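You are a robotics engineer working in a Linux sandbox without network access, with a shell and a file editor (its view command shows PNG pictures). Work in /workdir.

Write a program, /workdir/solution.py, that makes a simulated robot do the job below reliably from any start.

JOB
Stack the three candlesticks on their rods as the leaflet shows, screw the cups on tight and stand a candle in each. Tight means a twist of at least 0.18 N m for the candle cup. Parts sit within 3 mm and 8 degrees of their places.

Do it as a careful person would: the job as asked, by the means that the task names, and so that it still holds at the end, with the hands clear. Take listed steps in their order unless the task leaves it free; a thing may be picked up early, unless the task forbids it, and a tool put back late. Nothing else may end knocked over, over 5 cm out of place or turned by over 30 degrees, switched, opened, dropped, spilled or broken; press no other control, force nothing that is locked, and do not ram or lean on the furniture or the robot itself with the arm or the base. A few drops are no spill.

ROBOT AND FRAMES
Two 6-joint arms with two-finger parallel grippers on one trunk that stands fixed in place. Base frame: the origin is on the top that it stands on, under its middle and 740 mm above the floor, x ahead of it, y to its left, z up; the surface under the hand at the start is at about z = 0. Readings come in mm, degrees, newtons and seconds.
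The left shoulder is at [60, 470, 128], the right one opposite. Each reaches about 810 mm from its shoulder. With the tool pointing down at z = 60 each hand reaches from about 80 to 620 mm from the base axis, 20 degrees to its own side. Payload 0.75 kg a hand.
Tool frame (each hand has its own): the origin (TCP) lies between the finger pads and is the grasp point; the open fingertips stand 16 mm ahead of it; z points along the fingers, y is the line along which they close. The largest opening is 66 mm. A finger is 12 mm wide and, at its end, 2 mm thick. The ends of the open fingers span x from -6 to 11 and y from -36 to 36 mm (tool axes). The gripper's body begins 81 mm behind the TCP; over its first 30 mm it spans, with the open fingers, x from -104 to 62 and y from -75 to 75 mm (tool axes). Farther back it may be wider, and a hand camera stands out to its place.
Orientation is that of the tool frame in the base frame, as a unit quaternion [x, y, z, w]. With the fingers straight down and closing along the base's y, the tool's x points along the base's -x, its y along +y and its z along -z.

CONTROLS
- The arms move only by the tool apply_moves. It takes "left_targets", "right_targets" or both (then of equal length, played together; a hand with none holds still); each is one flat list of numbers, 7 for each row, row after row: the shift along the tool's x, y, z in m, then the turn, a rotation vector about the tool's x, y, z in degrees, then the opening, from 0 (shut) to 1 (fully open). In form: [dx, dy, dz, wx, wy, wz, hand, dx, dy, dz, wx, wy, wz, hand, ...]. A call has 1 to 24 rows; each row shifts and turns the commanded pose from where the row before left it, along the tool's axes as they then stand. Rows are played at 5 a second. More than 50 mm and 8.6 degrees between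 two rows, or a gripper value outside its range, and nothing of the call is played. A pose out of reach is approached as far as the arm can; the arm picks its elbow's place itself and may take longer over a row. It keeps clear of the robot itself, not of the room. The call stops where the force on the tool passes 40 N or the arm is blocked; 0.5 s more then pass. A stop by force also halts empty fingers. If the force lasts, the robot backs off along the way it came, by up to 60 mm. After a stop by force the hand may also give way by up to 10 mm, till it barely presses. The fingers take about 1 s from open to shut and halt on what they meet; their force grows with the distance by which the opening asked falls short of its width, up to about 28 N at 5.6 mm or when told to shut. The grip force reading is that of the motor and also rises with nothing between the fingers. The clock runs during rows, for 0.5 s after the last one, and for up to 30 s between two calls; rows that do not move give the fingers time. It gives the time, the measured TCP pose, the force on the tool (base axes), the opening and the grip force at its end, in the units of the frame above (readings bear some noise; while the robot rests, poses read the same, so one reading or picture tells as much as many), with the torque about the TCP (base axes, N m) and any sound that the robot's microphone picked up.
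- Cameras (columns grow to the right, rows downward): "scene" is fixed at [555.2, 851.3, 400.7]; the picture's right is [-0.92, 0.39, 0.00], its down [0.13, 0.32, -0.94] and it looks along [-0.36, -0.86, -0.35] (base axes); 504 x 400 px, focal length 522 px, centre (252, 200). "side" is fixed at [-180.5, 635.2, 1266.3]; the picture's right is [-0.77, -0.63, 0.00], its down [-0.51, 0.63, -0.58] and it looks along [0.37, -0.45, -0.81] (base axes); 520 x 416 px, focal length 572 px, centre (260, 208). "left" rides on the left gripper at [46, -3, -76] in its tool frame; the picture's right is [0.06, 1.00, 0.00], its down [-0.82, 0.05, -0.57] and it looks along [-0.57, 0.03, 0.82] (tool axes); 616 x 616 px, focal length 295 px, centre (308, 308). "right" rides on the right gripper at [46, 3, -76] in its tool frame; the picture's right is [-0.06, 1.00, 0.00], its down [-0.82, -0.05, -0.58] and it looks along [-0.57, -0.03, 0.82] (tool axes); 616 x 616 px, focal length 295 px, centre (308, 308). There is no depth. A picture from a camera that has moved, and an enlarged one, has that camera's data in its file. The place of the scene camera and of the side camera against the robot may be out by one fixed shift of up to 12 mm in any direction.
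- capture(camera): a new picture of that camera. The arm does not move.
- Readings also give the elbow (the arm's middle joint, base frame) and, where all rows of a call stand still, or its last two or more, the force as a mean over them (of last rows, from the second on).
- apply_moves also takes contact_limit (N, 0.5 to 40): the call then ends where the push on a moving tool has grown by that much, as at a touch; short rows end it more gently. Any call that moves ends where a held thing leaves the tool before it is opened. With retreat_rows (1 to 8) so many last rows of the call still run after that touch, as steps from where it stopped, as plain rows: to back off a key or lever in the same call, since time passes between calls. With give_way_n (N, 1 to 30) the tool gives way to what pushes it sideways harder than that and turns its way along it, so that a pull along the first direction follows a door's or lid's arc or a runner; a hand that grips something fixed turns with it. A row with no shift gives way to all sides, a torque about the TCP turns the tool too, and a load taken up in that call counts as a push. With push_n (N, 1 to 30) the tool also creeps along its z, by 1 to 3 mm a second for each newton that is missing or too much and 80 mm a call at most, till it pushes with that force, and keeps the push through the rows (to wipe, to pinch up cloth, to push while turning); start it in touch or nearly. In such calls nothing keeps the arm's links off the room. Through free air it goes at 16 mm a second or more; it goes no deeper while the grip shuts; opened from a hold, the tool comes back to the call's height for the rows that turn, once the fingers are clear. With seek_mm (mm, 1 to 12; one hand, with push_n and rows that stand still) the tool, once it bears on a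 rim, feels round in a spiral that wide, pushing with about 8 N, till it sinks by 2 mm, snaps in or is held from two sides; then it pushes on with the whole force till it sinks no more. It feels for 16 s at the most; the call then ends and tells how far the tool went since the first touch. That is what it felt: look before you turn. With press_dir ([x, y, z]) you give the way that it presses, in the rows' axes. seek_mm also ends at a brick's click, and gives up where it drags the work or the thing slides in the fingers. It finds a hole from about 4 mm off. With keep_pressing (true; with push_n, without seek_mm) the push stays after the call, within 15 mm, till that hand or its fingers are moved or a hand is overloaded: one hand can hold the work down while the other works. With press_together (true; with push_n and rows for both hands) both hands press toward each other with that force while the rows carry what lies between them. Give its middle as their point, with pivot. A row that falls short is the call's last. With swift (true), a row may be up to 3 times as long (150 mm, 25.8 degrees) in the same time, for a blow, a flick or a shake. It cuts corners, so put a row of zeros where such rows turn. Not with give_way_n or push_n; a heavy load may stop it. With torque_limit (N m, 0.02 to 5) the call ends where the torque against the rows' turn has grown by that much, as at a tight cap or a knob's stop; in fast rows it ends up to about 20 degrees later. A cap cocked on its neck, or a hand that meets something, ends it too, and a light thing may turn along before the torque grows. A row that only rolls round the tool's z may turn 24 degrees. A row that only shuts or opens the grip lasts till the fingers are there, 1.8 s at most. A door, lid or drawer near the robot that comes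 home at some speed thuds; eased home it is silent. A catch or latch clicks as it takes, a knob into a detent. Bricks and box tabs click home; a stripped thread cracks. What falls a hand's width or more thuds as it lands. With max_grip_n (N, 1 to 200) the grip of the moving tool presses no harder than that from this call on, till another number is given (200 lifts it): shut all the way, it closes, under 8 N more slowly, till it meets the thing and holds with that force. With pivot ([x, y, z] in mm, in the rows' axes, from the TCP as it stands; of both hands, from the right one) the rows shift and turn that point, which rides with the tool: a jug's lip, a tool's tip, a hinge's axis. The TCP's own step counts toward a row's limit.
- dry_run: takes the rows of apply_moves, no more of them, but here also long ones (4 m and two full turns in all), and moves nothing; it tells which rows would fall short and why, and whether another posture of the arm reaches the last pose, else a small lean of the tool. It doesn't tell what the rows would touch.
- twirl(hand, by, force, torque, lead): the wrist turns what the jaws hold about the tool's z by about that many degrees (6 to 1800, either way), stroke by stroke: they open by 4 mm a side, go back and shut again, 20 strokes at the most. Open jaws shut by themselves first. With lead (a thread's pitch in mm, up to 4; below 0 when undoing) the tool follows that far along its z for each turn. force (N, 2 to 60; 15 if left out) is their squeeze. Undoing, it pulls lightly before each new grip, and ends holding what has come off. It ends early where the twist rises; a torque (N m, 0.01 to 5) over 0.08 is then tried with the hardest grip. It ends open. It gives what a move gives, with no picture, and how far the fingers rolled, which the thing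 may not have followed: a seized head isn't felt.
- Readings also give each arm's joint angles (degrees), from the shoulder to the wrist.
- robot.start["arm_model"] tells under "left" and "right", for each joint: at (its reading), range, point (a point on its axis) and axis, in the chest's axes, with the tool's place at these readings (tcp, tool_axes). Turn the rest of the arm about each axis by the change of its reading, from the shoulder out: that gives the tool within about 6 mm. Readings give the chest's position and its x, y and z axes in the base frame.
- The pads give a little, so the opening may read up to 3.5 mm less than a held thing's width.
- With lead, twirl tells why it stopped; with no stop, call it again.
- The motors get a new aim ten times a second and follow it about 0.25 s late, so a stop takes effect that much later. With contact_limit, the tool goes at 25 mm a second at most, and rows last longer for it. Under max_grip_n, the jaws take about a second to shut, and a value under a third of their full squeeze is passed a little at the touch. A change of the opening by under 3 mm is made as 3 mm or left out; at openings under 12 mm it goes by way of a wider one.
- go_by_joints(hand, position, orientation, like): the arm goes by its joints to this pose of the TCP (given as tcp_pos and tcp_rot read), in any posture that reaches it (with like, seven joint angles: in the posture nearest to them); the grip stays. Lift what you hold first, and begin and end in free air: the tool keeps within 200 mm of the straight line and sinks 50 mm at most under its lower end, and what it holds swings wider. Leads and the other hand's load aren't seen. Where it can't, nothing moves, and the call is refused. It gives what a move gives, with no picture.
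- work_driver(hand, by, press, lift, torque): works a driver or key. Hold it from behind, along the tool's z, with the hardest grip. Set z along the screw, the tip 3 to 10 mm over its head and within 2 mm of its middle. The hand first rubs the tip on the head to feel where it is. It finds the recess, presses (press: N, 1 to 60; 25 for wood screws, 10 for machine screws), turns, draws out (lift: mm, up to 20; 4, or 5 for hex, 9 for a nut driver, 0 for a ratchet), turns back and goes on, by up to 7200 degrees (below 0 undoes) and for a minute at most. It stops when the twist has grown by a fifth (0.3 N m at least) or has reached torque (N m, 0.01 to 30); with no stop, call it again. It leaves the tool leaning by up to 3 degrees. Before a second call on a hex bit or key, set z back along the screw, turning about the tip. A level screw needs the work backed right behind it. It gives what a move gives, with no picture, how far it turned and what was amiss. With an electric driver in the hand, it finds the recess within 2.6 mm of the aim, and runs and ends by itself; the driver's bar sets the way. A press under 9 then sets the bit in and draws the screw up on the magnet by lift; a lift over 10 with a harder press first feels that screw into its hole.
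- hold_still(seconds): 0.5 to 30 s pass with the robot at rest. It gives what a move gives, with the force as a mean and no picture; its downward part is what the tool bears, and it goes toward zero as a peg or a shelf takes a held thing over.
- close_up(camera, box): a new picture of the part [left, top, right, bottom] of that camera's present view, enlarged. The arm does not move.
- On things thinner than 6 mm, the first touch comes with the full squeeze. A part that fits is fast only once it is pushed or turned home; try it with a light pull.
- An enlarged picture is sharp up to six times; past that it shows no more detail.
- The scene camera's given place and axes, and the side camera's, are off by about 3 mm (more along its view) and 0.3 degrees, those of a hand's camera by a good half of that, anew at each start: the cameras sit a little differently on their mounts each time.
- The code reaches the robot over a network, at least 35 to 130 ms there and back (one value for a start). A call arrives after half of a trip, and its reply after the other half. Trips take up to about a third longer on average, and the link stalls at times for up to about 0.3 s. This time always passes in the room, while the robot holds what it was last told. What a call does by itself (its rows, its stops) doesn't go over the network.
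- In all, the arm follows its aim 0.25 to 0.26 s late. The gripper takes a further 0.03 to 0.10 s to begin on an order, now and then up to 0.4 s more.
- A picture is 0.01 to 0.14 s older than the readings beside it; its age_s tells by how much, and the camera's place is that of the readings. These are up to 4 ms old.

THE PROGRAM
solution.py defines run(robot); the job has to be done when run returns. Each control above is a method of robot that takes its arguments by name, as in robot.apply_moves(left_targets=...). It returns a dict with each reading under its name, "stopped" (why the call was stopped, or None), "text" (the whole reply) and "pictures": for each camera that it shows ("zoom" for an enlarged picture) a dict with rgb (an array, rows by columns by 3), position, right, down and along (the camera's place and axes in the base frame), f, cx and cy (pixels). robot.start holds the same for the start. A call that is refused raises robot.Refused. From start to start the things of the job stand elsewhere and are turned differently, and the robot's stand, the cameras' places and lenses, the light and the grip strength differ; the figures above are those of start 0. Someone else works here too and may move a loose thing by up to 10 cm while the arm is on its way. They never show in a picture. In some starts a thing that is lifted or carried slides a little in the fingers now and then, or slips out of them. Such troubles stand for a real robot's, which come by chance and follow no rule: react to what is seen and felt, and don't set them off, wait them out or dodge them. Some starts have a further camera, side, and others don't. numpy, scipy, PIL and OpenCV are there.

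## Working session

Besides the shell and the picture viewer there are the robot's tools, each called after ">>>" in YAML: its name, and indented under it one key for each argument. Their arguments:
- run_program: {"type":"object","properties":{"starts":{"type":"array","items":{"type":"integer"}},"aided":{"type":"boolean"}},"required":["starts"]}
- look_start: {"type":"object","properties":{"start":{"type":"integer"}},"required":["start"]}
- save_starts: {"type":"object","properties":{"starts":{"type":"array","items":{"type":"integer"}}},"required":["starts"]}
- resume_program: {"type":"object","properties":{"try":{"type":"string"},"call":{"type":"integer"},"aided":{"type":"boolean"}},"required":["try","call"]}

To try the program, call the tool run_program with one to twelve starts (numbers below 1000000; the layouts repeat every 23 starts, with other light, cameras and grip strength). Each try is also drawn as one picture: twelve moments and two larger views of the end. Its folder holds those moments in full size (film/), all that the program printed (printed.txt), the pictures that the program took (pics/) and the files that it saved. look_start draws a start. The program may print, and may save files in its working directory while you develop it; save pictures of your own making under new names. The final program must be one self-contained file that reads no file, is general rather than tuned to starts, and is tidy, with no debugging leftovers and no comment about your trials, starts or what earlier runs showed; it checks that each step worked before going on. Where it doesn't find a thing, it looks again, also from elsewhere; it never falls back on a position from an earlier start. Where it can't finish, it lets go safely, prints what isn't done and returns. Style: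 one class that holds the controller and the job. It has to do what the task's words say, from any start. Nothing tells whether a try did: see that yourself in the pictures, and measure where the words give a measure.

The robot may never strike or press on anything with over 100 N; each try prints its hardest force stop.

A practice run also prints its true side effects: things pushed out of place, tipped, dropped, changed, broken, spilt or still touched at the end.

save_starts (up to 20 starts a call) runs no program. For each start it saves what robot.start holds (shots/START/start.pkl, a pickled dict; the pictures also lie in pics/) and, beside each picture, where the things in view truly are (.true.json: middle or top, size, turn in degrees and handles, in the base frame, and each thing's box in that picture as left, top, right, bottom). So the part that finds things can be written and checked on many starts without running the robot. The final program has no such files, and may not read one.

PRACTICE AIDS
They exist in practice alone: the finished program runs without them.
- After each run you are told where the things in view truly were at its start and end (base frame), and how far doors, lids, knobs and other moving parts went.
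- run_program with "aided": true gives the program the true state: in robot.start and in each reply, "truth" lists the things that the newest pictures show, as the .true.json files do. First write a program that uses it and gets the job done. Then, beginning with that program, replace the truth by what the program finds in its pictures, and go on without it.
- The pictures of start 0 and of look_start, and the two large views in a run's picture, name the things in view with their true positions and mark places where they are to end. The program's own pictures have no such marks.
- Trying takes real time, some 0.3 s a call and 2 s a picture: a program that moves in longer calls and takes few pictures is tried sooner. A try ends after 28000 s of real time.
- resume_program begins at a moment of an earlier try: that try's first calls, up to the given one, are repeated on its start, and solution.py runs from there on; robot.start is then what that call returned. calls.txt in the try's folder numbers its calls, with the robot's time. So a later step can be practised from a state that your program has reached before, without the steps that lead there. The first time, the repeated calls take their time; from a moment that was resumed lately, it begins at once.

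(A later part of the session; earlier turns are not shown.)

```bash
cd /workdir; cat src/10_head* src/20_model* src/25_motion*
```

```text
"""Builds the candlestick set with two arms and their hand cameras.

The arms survey the table and calibrate themselves on the parts they see. Each part is then
measured from close by, picked up, measured in the fingers, put on its rod and looked at again.
Lengths are in mm; angles are in radians inside the arm model and in degrees elsewhere.
"""
from contextlib import suppress
from functools import lru_cache, partial
from itertools import chain, product
from types import SimpleNamespace as Record

import cv2
import numpy as np
from numpy.lib.stride_tricks import sliding_window_view
from scipy.ndimage import gaussian_filter1d
from scipy.optimize import linear_sum_assignment
from scipy.spatial.distance import pdist, squareform
from scipy.spatial.transform import Rotation

UP = np.array([0.0, 0.0, 1.0])

# The arms.
SIDE = {"left": 1, "right": -1}
SHOULDER = {hand: np.array([60.0, 470.0 * side, 128.0]) for hand, side in SIDE.items()}
UPPER_ARM, FOREARM, TOOL, BEND = 305.85, 300.0, 199.7, np.radians(11.22)
WAIST = {"left": (-76, 64), "right": (-64, 76)}
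LOW = {hand: np.radians([low, -95, 27, -150, 12, -166]) for hand, (low, _) in WAIST.items()}
HIGH = {hand: np.radians([high, 66, 170, 150, 122, 166]) for hand, (_, high) in WAIST.items()}
SLACK = np.radians([0.8, 3, 10, 3, 3, 3])  # How far a move may pass the limits that plans keep to.
FULL_GAP, FINGER_TIP, PAD_X, PALM = 66.0, 16.0, 2.0, 81.0
GIVE = 8e-6  # How far the hand sinks for a newton, by the square of its distance from the shoulder.
FINGER_CORNER = np.array([8.7, 0.0, 14.5])

# The hand as balls (x, y, z, radius) in tool axes; a finger's y counts from its pad.
FINGER = np.array([(-2.7, 1.5, 14, 1.5), (7.2, 1.5, 14, 1.5), (-4, 4, 0, 4), (8, 4, 0, 4),
                   (-10, 7, -20, 7), (12, 7, -20, 7), (-18, 11, -42, 11), (0, 11, -42, 11),
                   (18, 11, -42, 11), (-15, 12, -65, 12), (15, 12, -65, 12)])
BODY = np.array([(x, y, -95, 14) for x in (-12, 12) for y in (-62, -38, -13, 13, 38, 62)]
                + [(x, y, -101, 14) for x in (-45, -73, -102) for y in (-10, 10)]
                + [(x, y, z, 11) for x, z in ((55, -74), (63, -88)) for y in (-14, 14)]
                + [(-92, 0, -125, 24), (-50, 0, -125, 24), (42, 0, -108, 22), (0, 0, -130, 42),
                   (0, 0, -165, 42), (0, 0, -200, 44)])
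# The forearm as balls (share of the way from the wrist to the elbow, radius).
FOREARM_BALLS = np.array([(0.15, 36), (0.3, 36), (0.5, 36), (0.7, 36), (0.95, 40), (1.15, 45)])
BERTH = 7.0

# Places to look from, as x, y, z, heading and lean of the left hand; the right one mirrors them.
PARKING = (260, 470, 290, 0, 0)
LOOKOUTS = [(180, 270, 300, 0, 0), (290, 250, 300, 0, 8), (400, 230, 300, 0, 14),
            (400, 400, 280, 10, 10), (260, 420, 260, -10, 0), (300, 300, 270, -90, 5),
            (300, 120, 270, -70, 15), (250, 100, 270, -10, 0), (380, 120, 270, -30, 10),
            (360, 200, 260, 100, 5), (330, 220, 270, -150, 0), (330, 470, 260, 60, 0)]

# The set. The leaflet's steps name a kind of part and the rods that get one (1 is the middle).
STEPS = [("foot", (0, 1, 2)), ("spool", (1,)), ("large bead", (0, 1, 2)), ("disc", (0, 1, 2)),
         ("small bead", (1,)), ("plate", (0, 1, 2)), ("cup", (0, 1, 2)), ("candle", (0, 1, 2))]
COUNT = {kind: len(rods) for kind, rods in STEPS}
MAT_TOP, PLANK_TOP, RACK_TOP, LEAFLET_TOP = 9.0, 41.0, 41.0, 270.0
WALL_GAP = 190.0
MAT_SIZE, PLANK_SIZE, RACK_SIZE, LEAFLET_WIDTH = (900, 350), (300, 90), (175, 40), 420
LEAFLET_SLOPE = np.tan(np.radians(30))
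ROD_SPACING, ROD_TIPS = 100.0, (130.0, 185.0, 130.0)
CUP_DEPTH, THREAD_LEAD_IN = 16.0, 7.0
# Twists in N m: the one that shows that a cup has met its plate, and those to tighten it with.
SNUG, TIGHT = 0.08, (0.26, 0.26, 0.23, 0.2, 0.18)


def bored(outside):
    """The section (radius, height about the middle) of a turned part with a chamfered bore."""
    top = outside[-1][1]
    return np.array([(4.5, 1), (5.5, 0), *outside, (5.5, top), (4.5, top - 1)]) - [0, top / 2]


def arc(radius, flat, rise, base, start):
    """A rounded flank that ends in a flat of the given radius."""
    angles = np.linspace(start, 1, 7 - 6 * start) * np.arccos(flat / radius)
    return list(zip(radius * np.cos(angles), base + rise * np.sin(angles) / np.sin(angles[-1])))


SECTION = {
    "foot": bored([(27, 0), (27, 8.4), (25, 10.5), *arc(22, 12, 13.5, 10.5, 0)]),
    "spool": bored([(19, 0), (20, 1), (20, 8), (11, 8), (11, 26), (20, 26), (20, 33), (19, 34)]),
    "large bead": bored(arc(19, 10.15, 16, 16, -1)),
    "disc": bored([(20, 0), (22, 2), (22, 10), (20, 12)]),
    "small bead": bored(arc(14, 9.3, 10.5, 10.5, -1)),
    "plate": bored([(26, 0), (27, 1), (27, 9), (26, 10)]),
    "cup": np.array([(0, -9), (3.5, -9), (3.5, -15.5), (5, -17), (12, -17), (16.1, -13), (16.1, 15),
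                     (17, 15), (17, 17), (12.4, 17), (11.4, 16), (11.4, 1), (0, 1)]),
    "candle": np.array([(0, -40), (11, -40), (11, 29.6), (3, 40), (0, 40)]),
    "rod": np.array([(0, -30), (4.02, -30), (4.02, -14), (4, -14), (4, -2.7), (2.94, 0), (0, 0)]),
    "ball": np.array([(18.5 * np.sin(t), -18.5 * np.cos(t)) for t in np.linspace(0, np.pi, 17)]),
}
RADIUS = {kind: section[:, 0].max() for kind, section in SECTION.items()}
HALF = {kind: section[:, 1].max() for kind, section in SECTION.items()}
BEADS = ("large bead", "small bead")
REVERSIBLE = ("spool", "disc", "plate", *BEADS)

# Where the pads touch a part: along its axis from its middle, and along the fingers from the TCP.
GRIP = {"foot": (-6.8, 13.5), "spool": (12, 9), "large bead": (0, 6), "disc": (0.5, 12.5),
        "small bead": (0, 9), "plate": (0.5, 13.5), "cup": (7.5, 6), "candle": (19, 11),
        "rod": (-55, 8)}
# The angles between the fingers and a part's axis with which it may be held.
TILTS = (0, 10, 20, 30, 40, 50, 60, 75, 90, 115, 135, -15, -40, -50, -75, -90, -115, -135)
HOVER = 50.0

# Colours against the mat: range of brightness, then middle and spread of warmth and of redness.
COLOUR = {
    "foot": (-0.2, 1.0, -0.31, 0.07, -0.01, 0.03),
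    "spool": (-0.9, 0.8, -0.38, 0.16, -0.165, 0.06),
    "large bead": (-0.6, 0.8, 0.05, 0.15, -0.035, 0.04),
    "disc": (-1.6, -0.15, -0.42, 0.10, 0.01, 0.06),
    "small bead": (-1.5, 0.2, 0.42, 0.25, 0.36, 0.14),
    "plate": (-0.4, 1.0, -0.42, 0.07, 0.0, 0.03),
    "cup": (-2.4, -0.3, -0.38, 0.13, 0.01, 0.08),
    "candle": (-0.3, 1.0, -0.22, 0.09, -0.03, 0.03),
}

# The plan view of the table: its corner, the size of a cell and the number of cells.
PLAN_CORNER, PLAN_CELL, PLAN_SHAPE = np.array([20.0, -720.0]), 2.5, (576, 296)
MARGIN = 80


def unit(v):
    v = np.asarray(v, float)
    return v / np.maximum(np.linalg.norm(v, axis=-1, keepdims=True), 1e-9)


def cross(a, b):
    return a[..., [1, 2, 0]] * b[..., [2, 0, 1]] - a[..., [2, 0, 1]] * b[..., [1, 2, 0]]


def turn(axis, angle):
    """Rotation matrices about axis 0, 1 or 2 for an array of angles in radians."""
    angle = np.asarray(angle, float)
    i, j = (axis + 1) % 3, (axis + 2) % 3
    out = np.zeros(angle.shape + (3, 3))
    out[..., axis, axis] = 1
    out[..., i, i] = out[..., j, j] = np.cos(angle)
    out[..., j, i] = np.sin(angle)
    out[..., i, j] = -out[..., j, i]
    return out


def frame(axis, toward=(1, 0.01, 0.02)):
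    """Axes with z along `axis` and x as near to `toward` as may be."""
    z = unit(axis)
    y = unit(cross(z, np.asarray(toward, float) + 1e-6))
    return np.array([cross(y, z), y, z]).T


def angle_between(a, b):
    return np.degrees(np.arccos(np.clip(unit(a) @ unit(b), -1, 1)))


def swing(a, b):
    """The least rotation that takes direction a to direction b."""
    return Rotation.from_rotvec(unit(cross(a, b)) * np.radians(angle_between(a, b))).as_matrix()


def cone(axis, width, step):
    """Directions about `step` degrees apart, up to `width` degrees from the axis."""
    count = int(4 * np.pi / np.radians(step) ** 2)
    z = 1 - (2 * np.arange(count) + 1) / count
    z = z[z > np.cos(np.radians(width))]
    around, r = np.arange(len(z)) * 2.39996, np.sqrt(1 - z * z)
    return np.vstack([unit(axis), np.c_[r * np.cos(around), r * np.sin(around), z] @ frame(axis).T])


def ring(count, span=360):
    """Level directions, evenly spaced."""
    return turn(2, np.radians(np.arange(count) * span / count))[:, :, 0]


def facing_down(heading, lean=0.0):
    """The tool pointing down, its camera behind it and its fingers leaning ahead."""
    return turn(2, np.radians(heading)) @ turn(1, np.pi - np.radians(lean))


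def prism(centre, top, radius=0.0, size=(0, 0), yaw=0.0, slope=0.0):
    """An obstacle that stands on the table: a rounded box, which may lean along its second side."""
    return np.array([centre[0], centre[1], top, radius, size[0] / 2, size[1] / 2, yaw, slope])


# About where the robot lets no hand go, round each arm's base.
KEEP_OUT = {hand: prism(SHOULDER[hand] + [42, 0, 0], 78, 60, (0, 57)) for hand in SIDE}


def distances(points, prisms):
    """From each of the points to each of the prisms; below zero inside."""
    x, y, top, radius, half_length, half_width, yaw, slope = np.float32(prisms).reshape(-1, 8).T
    px, py, pz = np.moveaxis(np.float32(points)[..., None], -2, 0)
    u = abs((px - x) * np.cos(yaw) + (py - y) * np.sin(yaw)) - half_length
    v = abs((py - y) * np.cos(yaw) - (px - x) * np.sin(yaw) - slope * pz) - half_width

    def corner(a, b):
        return np.hypot(np.maximum(a, 0), np.maximum(b, 0)) + np.minimum(np.maximum(a, b), 0)

    return corner(corner(u, v) - radius, pz - top)


def within(section, r, z):
    """Which of the points (r, z) lie inside the section."""
    a, b = section, np.roll(section, -1, 0)
    z = z[..., None]
    slope = (b[:, 0] - a[:, 0]) / np.where(b[:, 1] == a[:, 1], 1, b[:, 1] - a[:, 1])
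    crossed = ((a[:, 1] > z) != (b[:, 1] > z)) & (a[:, 0] + (z - a[:, 1]) * slope > r[..., None])
    return crossed.sum(-1) % 2 == 1


@lru_cache(None)
def contour(kind, polar, distance):
    """A turned part's visible creases and silhouette in its own axes: points, tangents and
    the length of picture line that they stand for, summed up."""
    section = SECTION[kind]
    eye = distance * np.array([max(np.sin(np.radians(polar)), 1e-5), 0, np.cos(np.radians(polar))])
    edge = np.roll(section, -1, 0) - section
    along = unit(edge)
    normal = along[:, ::-1] * [1, -1]
    gap, rows = 0.5 if kind == "rod" else 1.0, []
    for i, (r, z) in enumerate(section):
        if r < 0.3:
            continue
        count = int(r * 2 * np.pi / gap)
        around = (np.arange(count) + 0.5) * 2 * np.pi / count
        before, after = (n[0] * (eye[0] * np.cos(around) - r) + n[1] * (eye[2] - z) > 0
                         for n in (normal[i - 1], normal[i]))
        crease = along[i - 1] @ along[i] < (0.72 if kind in BEADS else 0.93)
        shown = before | after if crease else before != after
        rows += [(r, z, angle, 0, 0, 1) for angle in around[shown]]
        if normal[i, 0] < 0.05:
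            continue
        count = max(1, round(np.linalg.norm(edge[i]) / gap))
        r, z = (section[i] + edge[i] * (np.arange(count)[:, None] + 0.5) / count).T
        cosine = (r - normal[i, 1] * (eye[2] - z) / normal[i, 0]) / eye[0]
        rows += [(r[k], z[k], side * np.arccos(cosine[k]), *along[i], 0)
                 for side in (1, -1) for k in np.nonzero(abs(cosine) < 0.95)[0]]
    r, z, angle, outward, upward, round_ = np.array(rows).T
    c, s = np.cos(angle), np.sin(angle)
    points = np.c_[r * c, r * s, z]
    tangents = np.c_[outward * c - round_ * s, outward * s + round_ * c, upward]
    rays = unit(eye - points)
    sight = points[:, None] + rays[:, None] * np.geomspace(1, 64, 24)[:, None]
    hidden = within(section, np.hypot(sight[..., 0], sight[..., 1]), sight[..., 2]).sum(1) > 1
    shown = ~hidden & ((z > -29.9) | (kind != "rod"))
    apart = squareform(pdist(rays[shown] * distance, "sqeuclidean")) / gap**2
    return points[shown], tangents[shown], np.cumsum(1.4 / np.exp(-apart / 0.6).sum(1))


class CandlestickBuilder:
    """The controller of both arms and the job that they do."""

    def __init__(self, robot):
        self.robot = robot
        self.state = robot.start
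        self.random = np.random.default_rng(0)
        self.arms = {hand: self.new_arm(hand) for hand in SIDE}
        self.parts, self.rods, self.groups = [], [], []
        self.rods_known, self.lost, self.chosen, self.shunned = False, [], [], []
        self.mat = self.plank = prism((350, 0), 0.0)
        self.fixtures = [prism((350, 0), max(ROD_TIPS), size=(600, 1200))]
        columns, rows = np.meshgrid(np.arange(PLAN_SHAPE[1]), np.arange(PLAN_SHAPE[0]))
        self.cells = np.dstack([columns, rows]) * PLAN_CELL + PLAN_CORNER

    def new_arm(self, hand):
        picture = self.state["pictures"][hand]
        position, rotation = self.read_pose(hand)
        axes = np.array([picture["right"], picture["down"], picture["along"]])
        left, _, right = np.linalg.svd(axes @ rotation)
        return Record(
            eye=(picture["position"] - position) @ rotation, gaze=left @ right,
            eye_shift=np.zeros(3), errors=np.zeros((4, 6)), mat_colour=np.zeros(3),
            fingers=np.zeros(picture["rgb"].shape[:2], bool), lens=picture,
            aim=None, command=None, trim=np.zeros(3), heading=np.ones(6), farthest=np.zeros(6),
            gap=FULL_GAP, load=None, parked=False)

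    # ---- The arm model -------------------------------------------------------------------

    @staticmethod
    def links(hand, q):
        """Elbow, wrist, TCP and tool axes of a flawless arm at joint angles q."""
        waist = turn(2, q[..., 0])
        elbow = SHOULDER[hand] + (waist @ turn(1, q[..., 1] + BEND))[..., 2] * UPPER_ARM
        forearm = waist @ turn(1, q[..., 1] + q[..., 2] - np.pi / 2)
        wrist = elbow + forearm[..., 0] * FOREARM
        tool = forearm @ turn(0, q[..., 3]) @ turn(1, q[..., 4]) @ turn(0, q[..., 5])
        tool = tool @ turn(1, np.pi / 2)
        return elbow, wrist, wrist + tool[..., 2] * TOOL, tool

    @staticmethod
    def angles(hand, position, rotation):
        """Joint angles of a flawless arm; out of reach, its elbow comes out straight."""
        x, y, z = np.moveaxis(position - rotation[..., 2] * TOOL - SHOULDER[hand], -1, 0)
        span = np.sqrt(x * x + y * y + z * z)
        inner = np.clip((UPPER_ARM**2 + span**2 - FOREARM**2) / (2 * UPPER_ARM * span), -1, 1)
        knee = np.clip((UPPER_ARM**2 + FOREARM**2 - span**2) / (2 * UPPER_ARM * FOREARM), -1, 1)
        waist = np.arctan2(y, x)
        shoulder = np.arctan2(np.hypot(x, y), z) - np.arccos(inner) - BEND
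        elbow = BEND + np.pi - np.arccos(knee)
        forearm = turn(2, waist) @ turn(1, shoulder + elbow - np.pi / 2)
        m = np.swapaxes(forearm, -1, -2) @ rotation @ turn(1, -np.pi / 2)
        return np.stack([waist, shoulder, elbow, np.arctan2(m[..., 1, 0], -m[..., 2, 0]),
                         np.arccos(np.clip(m[..., 0, 0], -1, 1)),
                         np.arctan2(m[..., 0, 1], m[..., 0, 2])], -1)

    def pose(self, hand, q, errors=None):
        """Where the tool truly is when the joints read q."""
        errors = self.arms[hand].errors if errors is None else errors
        true = q + errors[0] + errors[1] * np.sin(q) + errors[2] * np.cos(q)
        position, rotation = self.links(hand, true)[2:]
        base = Rotation.from_rotvec(errors[3, :3]).as_matrix()
        position = (position - SHOULDER[hand]) @ base.T + SHOULDER[hand] + errors[3, 3:]
        return position, base @ rotation

    def solve(self, hand, position, rotation, slack=0.0):
        """The joint readings that put the tool at a true pose, and whether they can be had."""
        errors = self.arms[hand].errors
        base = Rotation.from_rotvec(errors[3, :3]).as_matrix()
        position = (position - SHOULDER[hand] - errors[3, 3:]) @ base + SHOULDER[hand]
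        q = true = self.angles(hand, position, base.T @ rotation)
        for _ in range(3):
            q = true - errors[0] - errors[1] * np.sin(q) - errors[2] * np.cos(q)
        low, high = LOW[hand] - slack * SLACK, HIGH[hand] + slack * SLACK
        return q, ((q > low) & (q < high)).all(-1) & (true[..., 2] > low[2] - 0.04)

    def read_pose(self, hand):
        return (np.array(self.state[hand + "_tcp_pos"]),
                Rotation.from_quat(self.state[hand + "_tcp_rot"]).as_matrix())

    def joints(self, hand):
        return self.angles(hand, *self.read_pose(hand))

    def tool(self, hand):
        return self.pose(hand, self.joints(hand))

    def finger_gap(self, hand):
        return self.state[hand + "_finger_gap"]

    # ---- Moving the soft joints ----------------------------------------------------------

    @staticmethod
    def lag(q, heading):
        """How far the joints rest from their command, by their load and the way they moved."""
        elbow = UPPER_ARM * np.sin(q[1] + BEND)
        lean = np.sin(q[1] + q[2] + q[4])
        load = (2.46 * elbow + 1.5 * FOREARM * np.sin(q[1] + q[2]) + 77 * lean) / 100
        sag = np.array([0, 0.135 + 0.1425 * load, 0.35, 0, 0.6 * lean, 0])
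        play = np.array([0.12, 0.485 + 0.0625 * load, 0.33, 0.08, 0.18, 0.2])
        return np.radians(sag - play * heading)

    def step_sizes(self, hand, path):
        """The length of each step of a joint path, as a share of the longest row."""
        position, rotation = self.links(hand, path)[2:]
        turns = Rotation.from_matrix(np.swapaxes(rotation[:-1], 1, 2) @ rotation[1:]).magnitude()
        shifts = np.linalg.norm(np.diff(position, axis=0), axis=1)
        rolls_only = abs(np.diff(path[:, :5], axis=0)).max(1) < 1e-9
        return np.maximum(shifts / 48, np.degrees(turns) / np.where(rolls_only, 23, 8.2))

    def paced(self, hand, corners, speed, ease=True):
        """A joint path through the corners, in steps of at most `speed` rows."""
        path = np.vstack([np.linspace(a, b, 8, endpoint=False)
                          for a, b in zip(corners, corners[1:])] + [corners[-1]])
        run = np.r_[0, np.cumsum(self.step_sizes(hand, path) + 1e-9)]
        count = np.arange(1, int(run[-1] / speed) + (4 if ease else 2))
        pace = np.minimum(np.minimum(count, count[::-1] * 0.75), 3) if ease else count * 0 + 1.0
        marks = np.cumsum(pace) / pace.sum() * run[-1]
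        return np.array([np.interp(marks, run, column) for column in path.T]).T

    def play(self, hand, commands, **options):
        """Sends commanded joint angles as rows; gives the reason if they were cut short."""
        arm = self.arms[hand]
        commands = np.vstack([arm.command, commands])
        counts = np.ceil(self.step_sizes(hand, commands) * 1.02 + 1e-6).astype(int)
        commands = np.vstack([arm.command] + [np.linspace(a, b, count + 1)[1:] for a, b, count
                                              in zip(commands, commands[1:], counts)])
        position, rotation = self.links(hand, commands)[2:]
        back = np.swapaxes(rotation[:-1], 1, 2)
        rows = np.c_[np.einsum("nij,nj->ni", back, np.diff(position, axis=0)) / 1000,
                     Rotation.from_matrix(back @ rotation[1:]).as_rotvec(degrees=True),
                     np.full(len(back), arm.gap / FULL_GAP)]
        arm.parked, arm.command = False, commands[-1]
        for first in range(0, len(rows), 24):
            targets = {hand + "_targets": rows[first:first + 24].ravel().tolist()}
            self.state = self.robot.apply_moves(**targets, **options)
            if self.state["stopped"] or "out of reach" in self.state["text"]:
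                self.take_stock(hand)
                return self.state["stopped"] or "out of reach"
        return None

    def take_stock(self, hand):
        """Goes on from the joint readings, after a move that the robot ended by itself."""
        arm = self.arms[hand]
        arm.aim = arm.farthest = self.joints(hand)
        arm.command, arm.trim = arm.aim - self.lag(arm.aim, 0), np.zeros(3)

    def relax(self, hand, push=0.0, shift=0.0):
        """Has the joints bear the arm's weight where they are, or at a shift from there.

        With a push, they also press down with about that many newtons.
        """
        arm, (position, rotation) = self.arms[hand], self.tool(hand)
        sink = push * ((position - SHOULDER[hand])[:2] ** 2).sum() * GIVE
        arm.aim = arm.farthest = self.solve(hand, position + shift - UP * sink, rotation)[0]
        arm.trim = np.zeros(3)
        self.play(hand, [arm.aim - self.lag(arm.aim, 0)] * (1 + round(push)))

    def twist(self, hand, angle, speed, **options):
        """Rolls the wrist alone to an angle."""
        arm = self.arms[hand]
        arm.aim = arm.farthest = np.append(arm.aim[:5], angle)
        path = self.paced(hand, [arm.command, np.append(arm.command[:5], angle)], speed)
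        return self.play(hand, path, **options)

    def drive(self, hand, corners, speed=0.8, **options):
        """Takes the joints through the corners, making up for their sag and their play."""
        arm, commands = self.arms[hand], []
        for q in self.paced(hand, [arm.aim, *corners], speed):
            ahead = (q - arm.farthest) * arm.heading
            arm.heading = np.where(ahead < -0.0007, -arm.heading, arm.heading)
            arm.farthest = np.where((ahead > 0) | (ahead < -0.0007), q, arm.farthest)
            commands.append(q - self.lag(q, arm.heading))
        arm.aim = corners[-1]
        return self.play(hand, commands + commands[-1:], **options)

    def line(self, hand, position, rotation, speed=0.4, **options):
        """Moves the tool straight to a true pose, with the trim that the last moves called for."""
        arm = self.arms[hand]
        start, facing = self.pose(hand, arm.aim)
        shift, turned = position + arm.trim - start, Rotation.from_matrix(rotation @ facing.T)
        shares = np.linspace(0, 1, int(np.linalg.norm(shift) / 10) + 2)[1:, None]
        facings = Rotation.from_rotvec(shares * turned.as_rotvec()).as_matrix() @ facing
        corners = self.solve(hand, start + shares * shift, facings)[0]
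        corners = np.clip(corners, LOW[hand] - SLACK, HIGH[hand] + SLACK)
        return self.drive(hand, list(corners), speed, **options)

    def sync(self, hand):
        """Makes the commanded pose known again, in free air."""
        arm = self.arms[hand]
        self.take_stock(hand)
        position, rotation = self.links(hand, arm.command)[2:]
        with suppress(self.robot.Refused):
            self.state = self.robot.go_by_joints(
                hand=hand, position=position.tolist(), like=self.state[hand + "_joint angles"],
                orientation=Rotation.from_matrix(rotation).as_quat().tolist())

    def set_gap(self, hand, gap, **options):
        """Opens or shuts the fingers and waits for them."""
        arm = self.arms[hand]
        arm.gap = min(gap, FULL_GAP)
        self.play(hand, [arm.command] * 2, **options)
```

```bash
cd /workdir; cat src/30_vision* src/40_survey*
```

```text
    # ---- Pictures ------------------------------------------------------------------------

    def view_of(self, hand, picture):
        """A picture of a hand camera, with the joint readings at which it was taken."""
        return self.register(Record(hand=hand, q=self.joints(hand), rgb=picture["rgb"], f=picture["f"],
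                                    middle=np.array([picture["cx"], picture["cy"]])))

    def capture(self, hand):
        return self.view_of(hand, self.robot.capture(camera=hand)["pictures"][hand])

    def enlarge(self, hand, centre, reach):
        """An enlarged picture of all within `reach` of a point; None if that is out of view."""
        lens = self.view_of(hand, self.arms[hand].lens)
        size = lens.rgb.shape[0]
        middle = self.project(lens, centre)
        if self.depth(lens, centre) < 40 or middle.min() < 0 or middle.max() > size:
            return None
        rim = self.project(lens, centre + reach * ring(12) @ frame(centre - lens.eye).T)
        side = int(np.clip(np.ptp(rim, axis=0).max(), size / 6 + 1, size))
        corner = np.clip((rim.min(0) + rim.max(0) - side) / 2, 0, size - side).astype(int)
        reply = self.robot.close_up(camera=hand, box=[*corner.tolist(), *(corner + side).tolist()])
        return self.view_of(hand, reply["pictures"]["zoom"])

    def register(self, view):
        """Gives the view its camera's true place, as far as the calibration knows it."""
        arm = self.arms[view.hand]
        view.tcp, view.tool = self.pose(view.hand, view.q)
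        view.eye = view.tcp + view.tool @ (arm.eye + arm.eye_shift)
        view.axes = arm.gaze @ view.tool.T
        return view

    @staticmethod
    def project(view, points):
        seen = (points - view.eye) @ view.axes.T
        return seen[..., :2] / np.maximum(seen[..., 2:], 1e-3) * view.f + view.middle

    @staticmethod
    def ray(view, pixel):
        return np.append((pixel - view.middle) / view.f, 1) @ view.axes

    @staticmethod
    def depth(view, points):
        return (points - view.eye) @ view.axes[2]

    def cut_out(self, view, centre, reach, grain):
        """The picture within `reach` of a point, with pixels no finer than `grain` mm."""
        corners = self.project(view, centre + reach * cone(UP, 180, 40))
        size = np.array(view.rgb.shape[1::-1])
        low = np.clip(corners.min(0) - 4, 0, size - 16).astype(int)
        high = np.clip(corners.max(0) + 4, low + 16, size).astype(int)
        rgb = view.rgb[low[1]:high[1], low[0]:high[0]]
        scale = min(1.0, max(self.depth(view, centre) / view.f / grain, 0.1))
        rgb = cv2.resize(rgb, None, fx=scale, fy=scale, interpolation=cv2.INTER_AREA)
        return Record(**{**vars(view), "rgb": rgb, "f": view.f * scale,
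                         "middle": (view.middle - low) * scale})

    def tint(self, view):
        """Brightness, warmth and redness of each pixel against the mat."""
        r, g, b = cv2.split(np.log(cv2.blur(view.rgb.astype(np.float32), (3, 3)) + 8))
        tint = np.dstack([(r + g + b) / 3, r - b, r - g - 0.45 * (r - b)])
        return tint - self.arms[view.hand].mat_colour.astype(np.float32)

    @staticmethod
    def likeness(tint, kind):
        dark, bright, warm, warm_spread, red, red_spread = COLOUR[kind]
        off = ((tint[..., 1] - warm) / warm_spread) ** 2 + ((tint[..., 2] - red) / red_spread) ** 2
        return np.exp(-off / 2) * ((tint[..., 0] > dark) & (tint[..., 0] < bright))

    def flatten(self, view, image, height, farthest=520):
        """An image laid onto the plan view at some height, and the cells that it covers."""
        points = np.dstack([self.cells, np.full(PLAN_SHAPE, height)])
        pixels = (self.project(view, points) - 0.5).astype(np.float32)
        free = cv2.remap(np.uint8(~self.arms[view.hand].fingers), pixels, None, cv2.INTER_NEAREST)
        covered = (free > 0) & (np.linalg.norm(points - view.eye, axis=-1) < farthest)
        return cv2.remap(image.astype(np.float32), pixels, None, cv2.INTER_LINEAR), covered

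    # ---- Fitting a part's outline to a picture -------------------------------------------

    def outline(self, view, kind, centre, axis, gap=2.0):
        """A part's outline: offsets from its centre, pixels and their normals."""
        sight = view.eye - centre
        axes = frame(axis, sight)
        distance = 1.25 ** round(np.log(np.linalg.norm(sight)) / np.log(1.25))
        points, tangents, length = contour(kind, 3 * round(angle_between(sight, axis) / 3), distance)
        taken = np.searchsorted(length, np.arange(gap / 2, length[-1], gap))
        points, tangents = points[taken] @ axes.T, tangents[taken] @ axes.T
        pixels = self.project(view, centre + points)
        ahead = unit(self.project(view, centre + points + tangents * 0.1) - pixels)
        return points, pixels, ahead[:, ::-1] * [1, -1]

    @staticmethod
    def edges(view, blur):
        """Edge strength times the cosine and the sine of twice the edge's direction."""
        light = cv2.GaussianBlur(np.log(view.rgb.astype(np.float32) + 25), (0, 0), blur)
        gx, gy = cv2.Scharr(light, -1, 1, 0) / 32, cv2.Scharr(light, -1, 0, 1) / 32
        cosine, sine = (gx * gx - gy * gy).mean(2), (2 * gx * gy).mean(2)
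        power = np.hypot(cosine, sine) + 1e-12
        around = cv2.blur(np.sqrt(power), (7, 7))
        ridge = np.maximum(np.sqrt(power) - 0.8 * around, 0)
        weight = ridge / (ridge + max(0.006, np.median(around)) + 0.5 * around) / power
        return cosine * weight, sine * weight

    def soft_edges(self, view):
        return [np.pad(cv2.GaussianBlur(m, (0, 0), 1), MARGIN) for m in self.edges(view, 0.8)]

    @staticmethod
    def doubled(normals):
        x, y = np.moveaxis(normals, -1, 0)
        return x * x - y * y, 2 * x * y

    def sweep(self, edges, pixels, normals, reach):
        """The best score of an outline shifted by up to `reach` pixels, and that shift."""
        at = np.floor(pixels).astype(int) - reach + MARGIN
        inside = ((at >= 0) & (at < np.array(edges[0].shape[::-1]) - 2 * reach)).all(1)
        size = (2 * reach + 1,) * 2
        scores = sum(np.tensordot(weight[inside].astype(np.float32),
                                  sliding_window_view(m, size)[at[inside, 1], at[inside, 0]], 1)
                     for m, weight in zip(edges, self.doubled(normals)))
        row, column = np.unravel_index(scores.argmax(), size)
        return scores[row, column] / len(pixels), np.array([column, row]) - reach

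    def refine(self, view, edges, kind, centre, axis, spreads, upright=False):
        """Moves and turns an outline onto the edges."""
        size, half = np.linalg.norm(SECTION[kind], axis=1).max(), 30
        for spread in spreads:
            points, pixels, normals = self.outline(view, kind, centre, axis)
            scale = spread * view.f / self.depth(view, centre)
            step = max(0.35, scale / 10)
            across = pixels[:, None] + normals[:, None] * np.arange(-half, half + 1)[:, None] * step
            across = (across - 0.5).astype(np.float32)
            profiles = sum(cv2.remap(m, across, None, cv2.INTER_LINEAR) * weight[:, None]
                           for m, weight in zip(edges, self.doubled(normals)))
            sight = centre - view.eye
            shifts = np.array([*frame(sight).T[:2], sight / RADIUS[kind]])
            tilts = frame(axis).T[:2] / size * (not upright)
            moves = [*shifts, cross(tilts[0], points), cross(tilts[1], points)]
            slopes = np.array([((self.project(view, centre + points + m * 0.01) - pixels)
                                * normals).sum(1) for m in moves]) * 100 / step
            values, vectors = np.linalg.eigh(slopes @ slopes.T / len(points))
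            whiten = (vectors / np.sqrt(values + values.max() * 0.03)).T
            rows, best = np.arange(len(points)), np.zeros(5)

            def score(trials, table):
                whole, rest = np.divmod(np.clip(trials @ slopes + half, 0, 2 * half - 1e-3), 1)
                whole = whole.astype(int)
                return (table[rows, whole] * (1 - rest) + table[rows, whole + 1] * rest).mean(-1)

            for width in np.geomspace(scale / step * 0.35, 0.15, 8):
                trials = best + self.random.normal(size=(100, 5)) @ whiten * width
                table = gaussian_filter1d(profiles, max(width * 1.2, 0.7), axis=1)
                best = trials[np.argsort(-score(trials, table))[:10]].mean(0)
            centre = centre + best[:3] @ shifts
            axis = unit(axis + cross(best[3:] @ tilts, axis))
        quality = score(best, profiles)
        return Record(kind=kind, centre=centre, axis=axis, score=quality,
                      evidence=(quality - 0.15) * len(points))

    def bore_axis(self, view, edges, kind, centre, near):
        """A bead's axis, near one of those given, that puts its bore's mouth best onto the edges."""
        axes = cone(view.eye - centre, 90, 3)
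        axes = axes[abs(axes @ np.transpose(near)).max(1) > 0.94, None]
        first = unit(cross(axes, np.array([1, 0.01, 0.02])))
        outward = first * ring(24)[:, :1] + cross(axes, first) * ring(24)[:, 1:2]
        mouth = centre + axes * (HALF[kind] - 0.5) + outward * 4.8
        pixels = self.project(view, mouth)
        ahead = unit(self.project(view, mouth + cross(axes, outward) * 0.1) - pixels)
        at = (pixels + MARGIN - 0.5).astype(np.float32)
        scores = sum(cv2.remap(m, at, None, cv2.INTER_LINEAR) * weight
                     for m, weight in zip(edges, self.doubled(ahead)))
        return axes[scores.sum(1).argmin(), 0]

    def locate(self, view, kind, guess, axes, reach, scales=(0.95, 1, 1.05), upright=False):
        """The pose near a guess, and about one of the axes, that fits the picture best."""
        extent = np.linalg.norm(SECTION[kind], axis=1).max() * 1.15 + reach
        coarse = self.cut_out(view, guess, extent, 0.3 if kind == "rod" else 0.7)
        edges, depth = self.soft_edges(coarse), self.depth(view, guess)
        reach = min(int(reach * coarse.f / depth) + 1, MARGIN - 10)
        trials = []
        for scale in scales:
            centre = view.eye + (guess - view.eye) * scale
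            for axis in axes:
                _, pixels, normals = self.outline(coarse, kind, centre, axis, 3.5)
                score, shift = self.sweep(edges, pixels, normals, reach)
                ray = self.ray(coarse, self.project(coarse, centre) + shift)
                trials.append((score * np.sqrt(len(pixels)), view.eye + ray * depth * scale, axis))
        trials.sort(key=lambda trial: -trial[0])
        if kind in BEADS:
            trials.insert(0, (*trials[0][:2], self.bore_axis(coarse, edges, kind, trials[0][1], axes)))
        fine = self.cut_out(view, trials[0][1], extent, 0.08 if kind == "rod" else 0.15)
        edges = self.edges(fine, 1.0 if depth / fine.f < 0.5 else 0.8)
        first = 0.6 if kind == "rod" else 1.2
        fit = max((self.refine(fine, edges, kind, *trial[1:], (first,), upright)
                   for trial in trials[:5]), key=lambda fit: fit.evidence)
        fit = self.refine(fine, edges, kind, fit.centre, fit.axis, (first * 0.7, first * 0.35), upright)
        if kind in REVERSIBLE and fit.axis[2] < 0:
            fit.axis = -fit.axis
        fit.colour = self.colour_match(coarse, kind, fit.centre, fit.axis)
        fit.view, fit.seen = view, view.axes @ (fit.centre - view.eye)
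        fit.seen_axis = view.axes @ fit.axis
        return fit

    def inspect(self, hand, kind, guess, axes, reach, least=0.19, colour=0.0, **options):
        """Takes an enlarged picture of a part and fits its pose; None if it is not there."""
        view = self.enlarge(hand, guess, np.linalg.norm(SECTION[kind], axis=1).max() + reach)
        fit = view and self.locate(view, kind, guess, axes, reach, **options)
        return fit if fit and fit.score > least and fit.colour >= colour else None

    def colour_match(self, view, kind, centre, axis):
        """How well the colours within an outline suit the kind of part, from 0 to 1."""
        mask = np.zeros(view.rgb.shape[:2], np.uint8)
        pixels = self.outline(view, kind, centre, axis, 4.0)[1]
        cv2.fillConvexPoly(mask, cv2.convexHull(np.clip(pixels, -999, 1999).astype(np.int32)), 1)
        if kind not in COLOUR or not mask.any():
            return 1.0
        return float(self.likeness(self.tint(view)[mask > 0], kind).mean())

    # ---- Finding parts in a wide picture -------------------------------------------------

    def patches(self, view, likeness, radius, height):
        """Places where a patch of about that radius stands out in a likeness map."""
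        plan, covered = self.flatten(view, likeness, height)
        plan = plan * covered
        inner, outer = (round(radius * k / PLAN_CELL) | 1 for k in (1.5, 3.6))
        contrast = cv2.blur(plan, (inner, inner)) - cv2.blur(plan, (outer, outer))
        contrast = cv2.GaussianBlur(contrast, (0, 0), 1.5)
        peaks = (contrast > 0.17) & (contrast == cv2.dilate(contrast, np.ones((outer, outer))))
        return [np.append(cell, height) for cell in self.cells[peaks & covered]]

    def round_shapes(self, view, height):
        """Places where the edges show a ball of a large bead's size."""
        edges, found = self.soft_edges(view), []
        covered = self.flatten(view, view.rgb[..., 0], height)[1]
        near = cv2.dilate(np.uint8(covered), np.ones((21, 21)))[::24, ::24] > 0
        for cell in self.cells[::24, ::24][near]:
            centre = np.append(cell, height)
            depth = max(self.depth(view, centre), 60)
            outline = self.outline(view, "ball", centre, view.eye - centre, 3.0)
            score, shift = self.sweep(edges, *outline[1:], min(int(36 * view.f / depth), 60))
            ray = self.ray(view, self.project(view, centre) + shift)
            point = view.eye + ray * (height - view.eye[2]) / min(ray[2], -0.1)
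            if score > 0.11 and all(np.linalg.norm(point - other) > 10 for other in found):
                found.append(point)
        return found

    @staticmethod
    def postures(kind):
        """The axes about which a loose part of this kind can rest."""
        if kind == "candle":
            return np.vstack([cone(UP, 30, 8), ring(45)])
        if kind in BEADS:
            return cone(UP, 90, 25)
        axes = [cone(UP, 30, 13)]
        if kind not in REVERSIBLE:
            axes.append(-UP)
        if kind in ("cup", "spool"):
            axes.append(ring(18) if kind == "cup" else ring(9, 180))
        return np.vstack(axes)

    def guesses(self, view, kind, tint, level):
        """Where a part may rest at about a level: a centre, the axes to try and how far to search."""
        likeness, axes = self.likeness(tint, kind), self.postures(kind)
        if kind == "candle":
            return ([(tip - UP * 34, axes[axes[:, 2] > 0.5], 22)
                     for tip in self.patches(view, likeness, 10, level + 72)]
                    + [(middle, axes[axes[:, 2] < 0.5], 32)
                       for middle in self.patches(view, likeness, 16, level + 4)])
        if kind == "large bead":
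            smooth = cv2.blur(likeness, (15, 15))
            pixels = [(p, np.clip(self.project(view, p), 0, len(smooth) - 1).astype(int))
                      for p in self.round_shapes(view, level + 13)]
            return [(p, axes, 6) for p, (column, row) in pixels if smooth[row, column] > 0.35]
        places = self.patches(view, likeness, RADIUS[kind], level - 2 + HALF[kind])
        return [(place, axes, 10) for place in places]

    def in_sight(self, view, fit):
        """The share of a part's outline that is in the picture and clear of the fingers."""
        fingers = self.arms[view.hand].fingers
        pixels = self.outline(view, fit.kind, fit.centre, fit.axis, 4.0)[1]
        inside = ((pixels > 0) & (pixels < fingers.shape[::-1])).all(1)
        column, row = pixels[inside].astype(int).T
        return (~fingers[row, column]).sum() / len(pixels)

    @staticmethod
    def distinct(fits):
        """Of the fits that lie on one line of sight, the best."""
        kept = []
        for fit in sorted(fits, key=lambda fit: -fit.evidence * fit.colour ** 0.5):
            if all(np.linalg.norm(cross(unit(fit.seen), other.seen)) > 16 for other in kept):
                kept.append(fit)
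        return kept

    def spot(self, view, kinds, wanted=lambda point: True, levels=(MAT_TOP,)):
        """The parts of these kinds in the wide picture just taken, each confirmed enlarged."""
        tint, rough, sure = self.tint(view), [], []
        for kind, level in product(kinds, levels):
            for guess, axes, reach in self.guesses(view, kind, tint, level):
                if 70 < guess[0] < 600 and abs(guess[1]) < 650 and wanted(guess):
                    fit = self.locate(view, kind, guess, axes, reach, (0.95, 1.03))
                    if (fit.score > 0.235 and fit.colour > 0.2 and self.in_sight(view, fit) > 0.8
                            and np.linalg.norm(fit.seen) < 480):
                        rough.append(fit)
        for fit in self.distinct(rough):
            close = self.enlarge(view.hand, fit.centre, HALF[fit.kind] + RADIUS[fit.kind] + 8)
            if close is None:
                continue
            rivals = [other for other in rough if other.evidence > 0.6 * fit.evidence
                      and np.linalg.norm(cross(unit(fit.seen), other.seen)) < 16]
            for rival in {other.kind: other for other in rivals + [fit]}.values():
                axes = np.vstack([rival.axis, self.postures(rival.kind)])
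                sure.append(self.locate(close, rival.kind, rival.centre, axes, 8, (0.97, 1.02)))
            close.rgb = None
        return self.distinct([fit for fit in sure if fit.score > 0.22 and fit.colour > 0.2])

    # ---- Calibration ---------------------------------------------------------------------

    def calibrate_camera(self, hand, views):
        """Finds the open fingers in the pictures, and from them where the camera sits."""
        arm, view = self.arms[hand], views[0]
        stack = np.sort([np.log(v.rgb[..., 0] + 8.0) for v in views], 0)
        backlit = np.exp(stack[len(views) // 2:].mean(0)).astype(np.float32)
        rays, levels = [], []
        for side in (-1, 1):
            corner = view.tcp + view.tool @ (FINGER_CORNER + [0, side * FULL_GAP / 2, 0])
            left, top = self.project(view, corner).astype(int) - 30
            patch = cv2.resize(backlit[top:top + 60, left:left + 60], None, fx=4, fy=4,
                               interpolation=cv2.INTER_CUBIC)
            levels.append(np.percentile(patch, [8, 60]).mean())
            rows, columns = np.nonzero(patch < levels[-1])
            ahead = -rows - 0.8 * side * columns
            tip = ahead > ahead.max() - 2
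            pixel = (np.array([columns[tip].mean(), rows[tip].mean()]) + 0.5) / 4 + [left, top]
            rays.append(self.ray(view, pixel) @ view.tool)
        lengths = np.linalg.lstsq(np.array([-rays[0], rays[1]]).T, [0, FULL_GAP, 0], rcond=None)[0]
        shift = FINGER_CORNER - arm.eye - lengths @ rays / 2
        if np.linalg.norm(shift) < 9:
            arm.eye_shift = shift
        dark = np.uint8(backlit < np.mean(levels))
        dark[:200] = 0
        dark = cv2.morphologyEx(dark, cv2.MORPH_CLOSE, np.ones((61, 61)))
        arm.fingers = cv2.dilate(dark, np.ones((7, 7))) > 0
        middle = (abs(self.cells[..., 0] - 345) < 135) & (abs(self.cells[..., 1] + 40) < 340)
        flats = [self.flatten(v, self.tint(v), MAT_TOP) for v in views]
        arm.mat_colour += np.median(np.vstack([tint[seen & middle] for tint, seen in flats]), 0)

    @staticmethod
    def resting_height(kind, axis):
        """The height of a part's centre over its lowest point."""
        r, z = SECTION[kind].T
        return (r * np.hypot(axis[0], axis[1]) - z * axis[2]).max()

    def expected_height(self, thing):
        """The height at which the centre of an upright thing should be."""
        if thing.kind == "rod":
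            return min(ROD_TIPS, key=lambda tip: abs(tip - thing.centre[2]))
        return HALF[thing.kind] + (self.floor(thing.centre) if self.rods else MAT_TOP)

    def update(self, sighting):
        """Brings a sighting up to date with the calibration."""
        view = self.register(sighting.view)
        sighting.centre = view.eye + sighting.seen @ view.axes
        sighting.axis = sighting.seen_axis @ view.axes

    @staticmethod
    def weight(sighting):
        return sighting.score ** 2 * 400 / np.linalg.norm(sighting.seen)

    def group(self, sightings, radius):
        """Gathers sightings of the same part, the best supported part first."""
        def same(a, b):
            offset = a.centre - b.centre
            return a.kind == b.kind and np.linalg.norm(offset * [1, 1, 0.5]) < radius

        weights = np.array([self.weight(s) for s in sightings])
        linked = np.array([[same(a, b) for b in sightings] for a in sightings])
        left, groups = np.ones(len(sightings), bool), []
        while left.any():
            support = (linked & left) @ weights * left
            members = linked[support.argmax()] & left
            left &= ~members
            seen = [sightings[i] for i in np.nonzero(members)[0]]
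            agreed = [sum(self.weight(b) for b in seen if abs(a.axis @ b.axis) > 0.99) for a in seen]
            best = seen[int(np.argmax(agreed + weights[members]))]
            axes = [s.axis * np.sign(s.axis @ best.axis) * self.weight(s)
                    for s in seen if abs(s.axis @ best.axis) > 0.99]
            groups.append(Record(
                kind=best.kind, sightings=seen, support=support.max(), axis=unit(sum(axes)),
                centre=np.average([s.centre for s in seen], 0, weights[members])))
        return groups

    def adjust(self, groups, rounds=6):
        """Fits both arms' errors so that all sightings of each part agree."""
        sightings = [s for g in groups for s in g.sightings]
        owner = np.array([i for i, g in enumerate(groups) for _ in g.sightings])
        seen = np.array([s.seen for s in sightings])
        distance = np.linalg.norm(seen, axis=1)
        across = np.array([frame(v).T for v in seen])
        sure = np.array([min(s.score / 0.35, 1) ** 2 for s in sightings])
        size = np.array([RADIUS[s.kind] for s in sightings])
        lateral = 0.25 + distance / 700
        radial = lateral * (1 + distance / size / 4)
        scale = sure[:, None] / np.c_[lateral, lateral, radial]
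        flat = np.array([g.axis[2] > 0.99 for g in groups])
        rest = np.array([self.expected_height(g) for g in groups])
        prior = np.radians([[1.0, 2, 2.5, 2.5, 2.5, 2.5], [0.6] * 6, [0.6] * 6, [0.6] * 6])
        prior[3, 3:] = 5.0
        prior = np.tile(prior.ravel(), 2)
        picks = {hand: np.array([s.view.hand == hand for s in sightings]) for hand in SIDE}
        q = np.array([s.view.q for s in sightings])

        def residuals(x):
            centres, local = x[48:].reshape(-1, 3), np.zeros_like(seen)
            for errors, (hand, pick) in zip((x[:48] * prior).reshape(2, 4, 6), picks.items()):
                arm = self.arms[hand]
                position, rotation = self.pose(hand, q[pick], errors)
                offset = np.einsum("nij,ni->nj", rotation, centres[owner[pick]] - position)
                local[pick] = (offset - arm.eye - arm.eye_shift) @ arm.gaze.T
            misfit = np.einsum("nij,nj->ni", across, local - seen) * scale
            return np.r_[misfit.ravel(), (centres[:, 2] - rest)[flat] / 0.5, x[:48]]

        x = np.r_[np.ravel([arm.errors for arm in self.arms.values()]) / prior,
                  np.ravel([g.centre for g in groups])]
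        for tolerance in np.geomspace(12, 1.5, rounds):
            now = residuals(x)
            slopes = np.array([residuals(x + step) - now for step in np.eye(len(x)) * 1e-3]).T * 1e3
            trust = 1 / (1 + (now / tolerance) ** 2)
            trust[-48:] = 1
            weighted = slopes.T * trust
            x -= np.linalg.solve(weighted @ slopes + np.eye(len(x)) * 1e-5, weighted @ now)
        for arm, errors in zip(self.arms.values(), (x[:48] * prior).reshape(2, 4, 6)):
            arm.errors = errors
        for group, centre in zip(groups, x[48:].reshape(-1, 3)):
            group.centre = centre
        for sighting in sightings:
            self.update(sighting)

    def calibrate_arms(self, sightings):
        """Calibrates both arms on the sightings, and gives the parts that these show."""
        for radius in (40, 20, 10):
            groups = [g for g in self.group(sightings, radius) if len(g.sightings) > 1]
            self.adjust(groups)
            for sighting in sightings:
                self.update(sighting)
        return self.group(sightings, 12)
```

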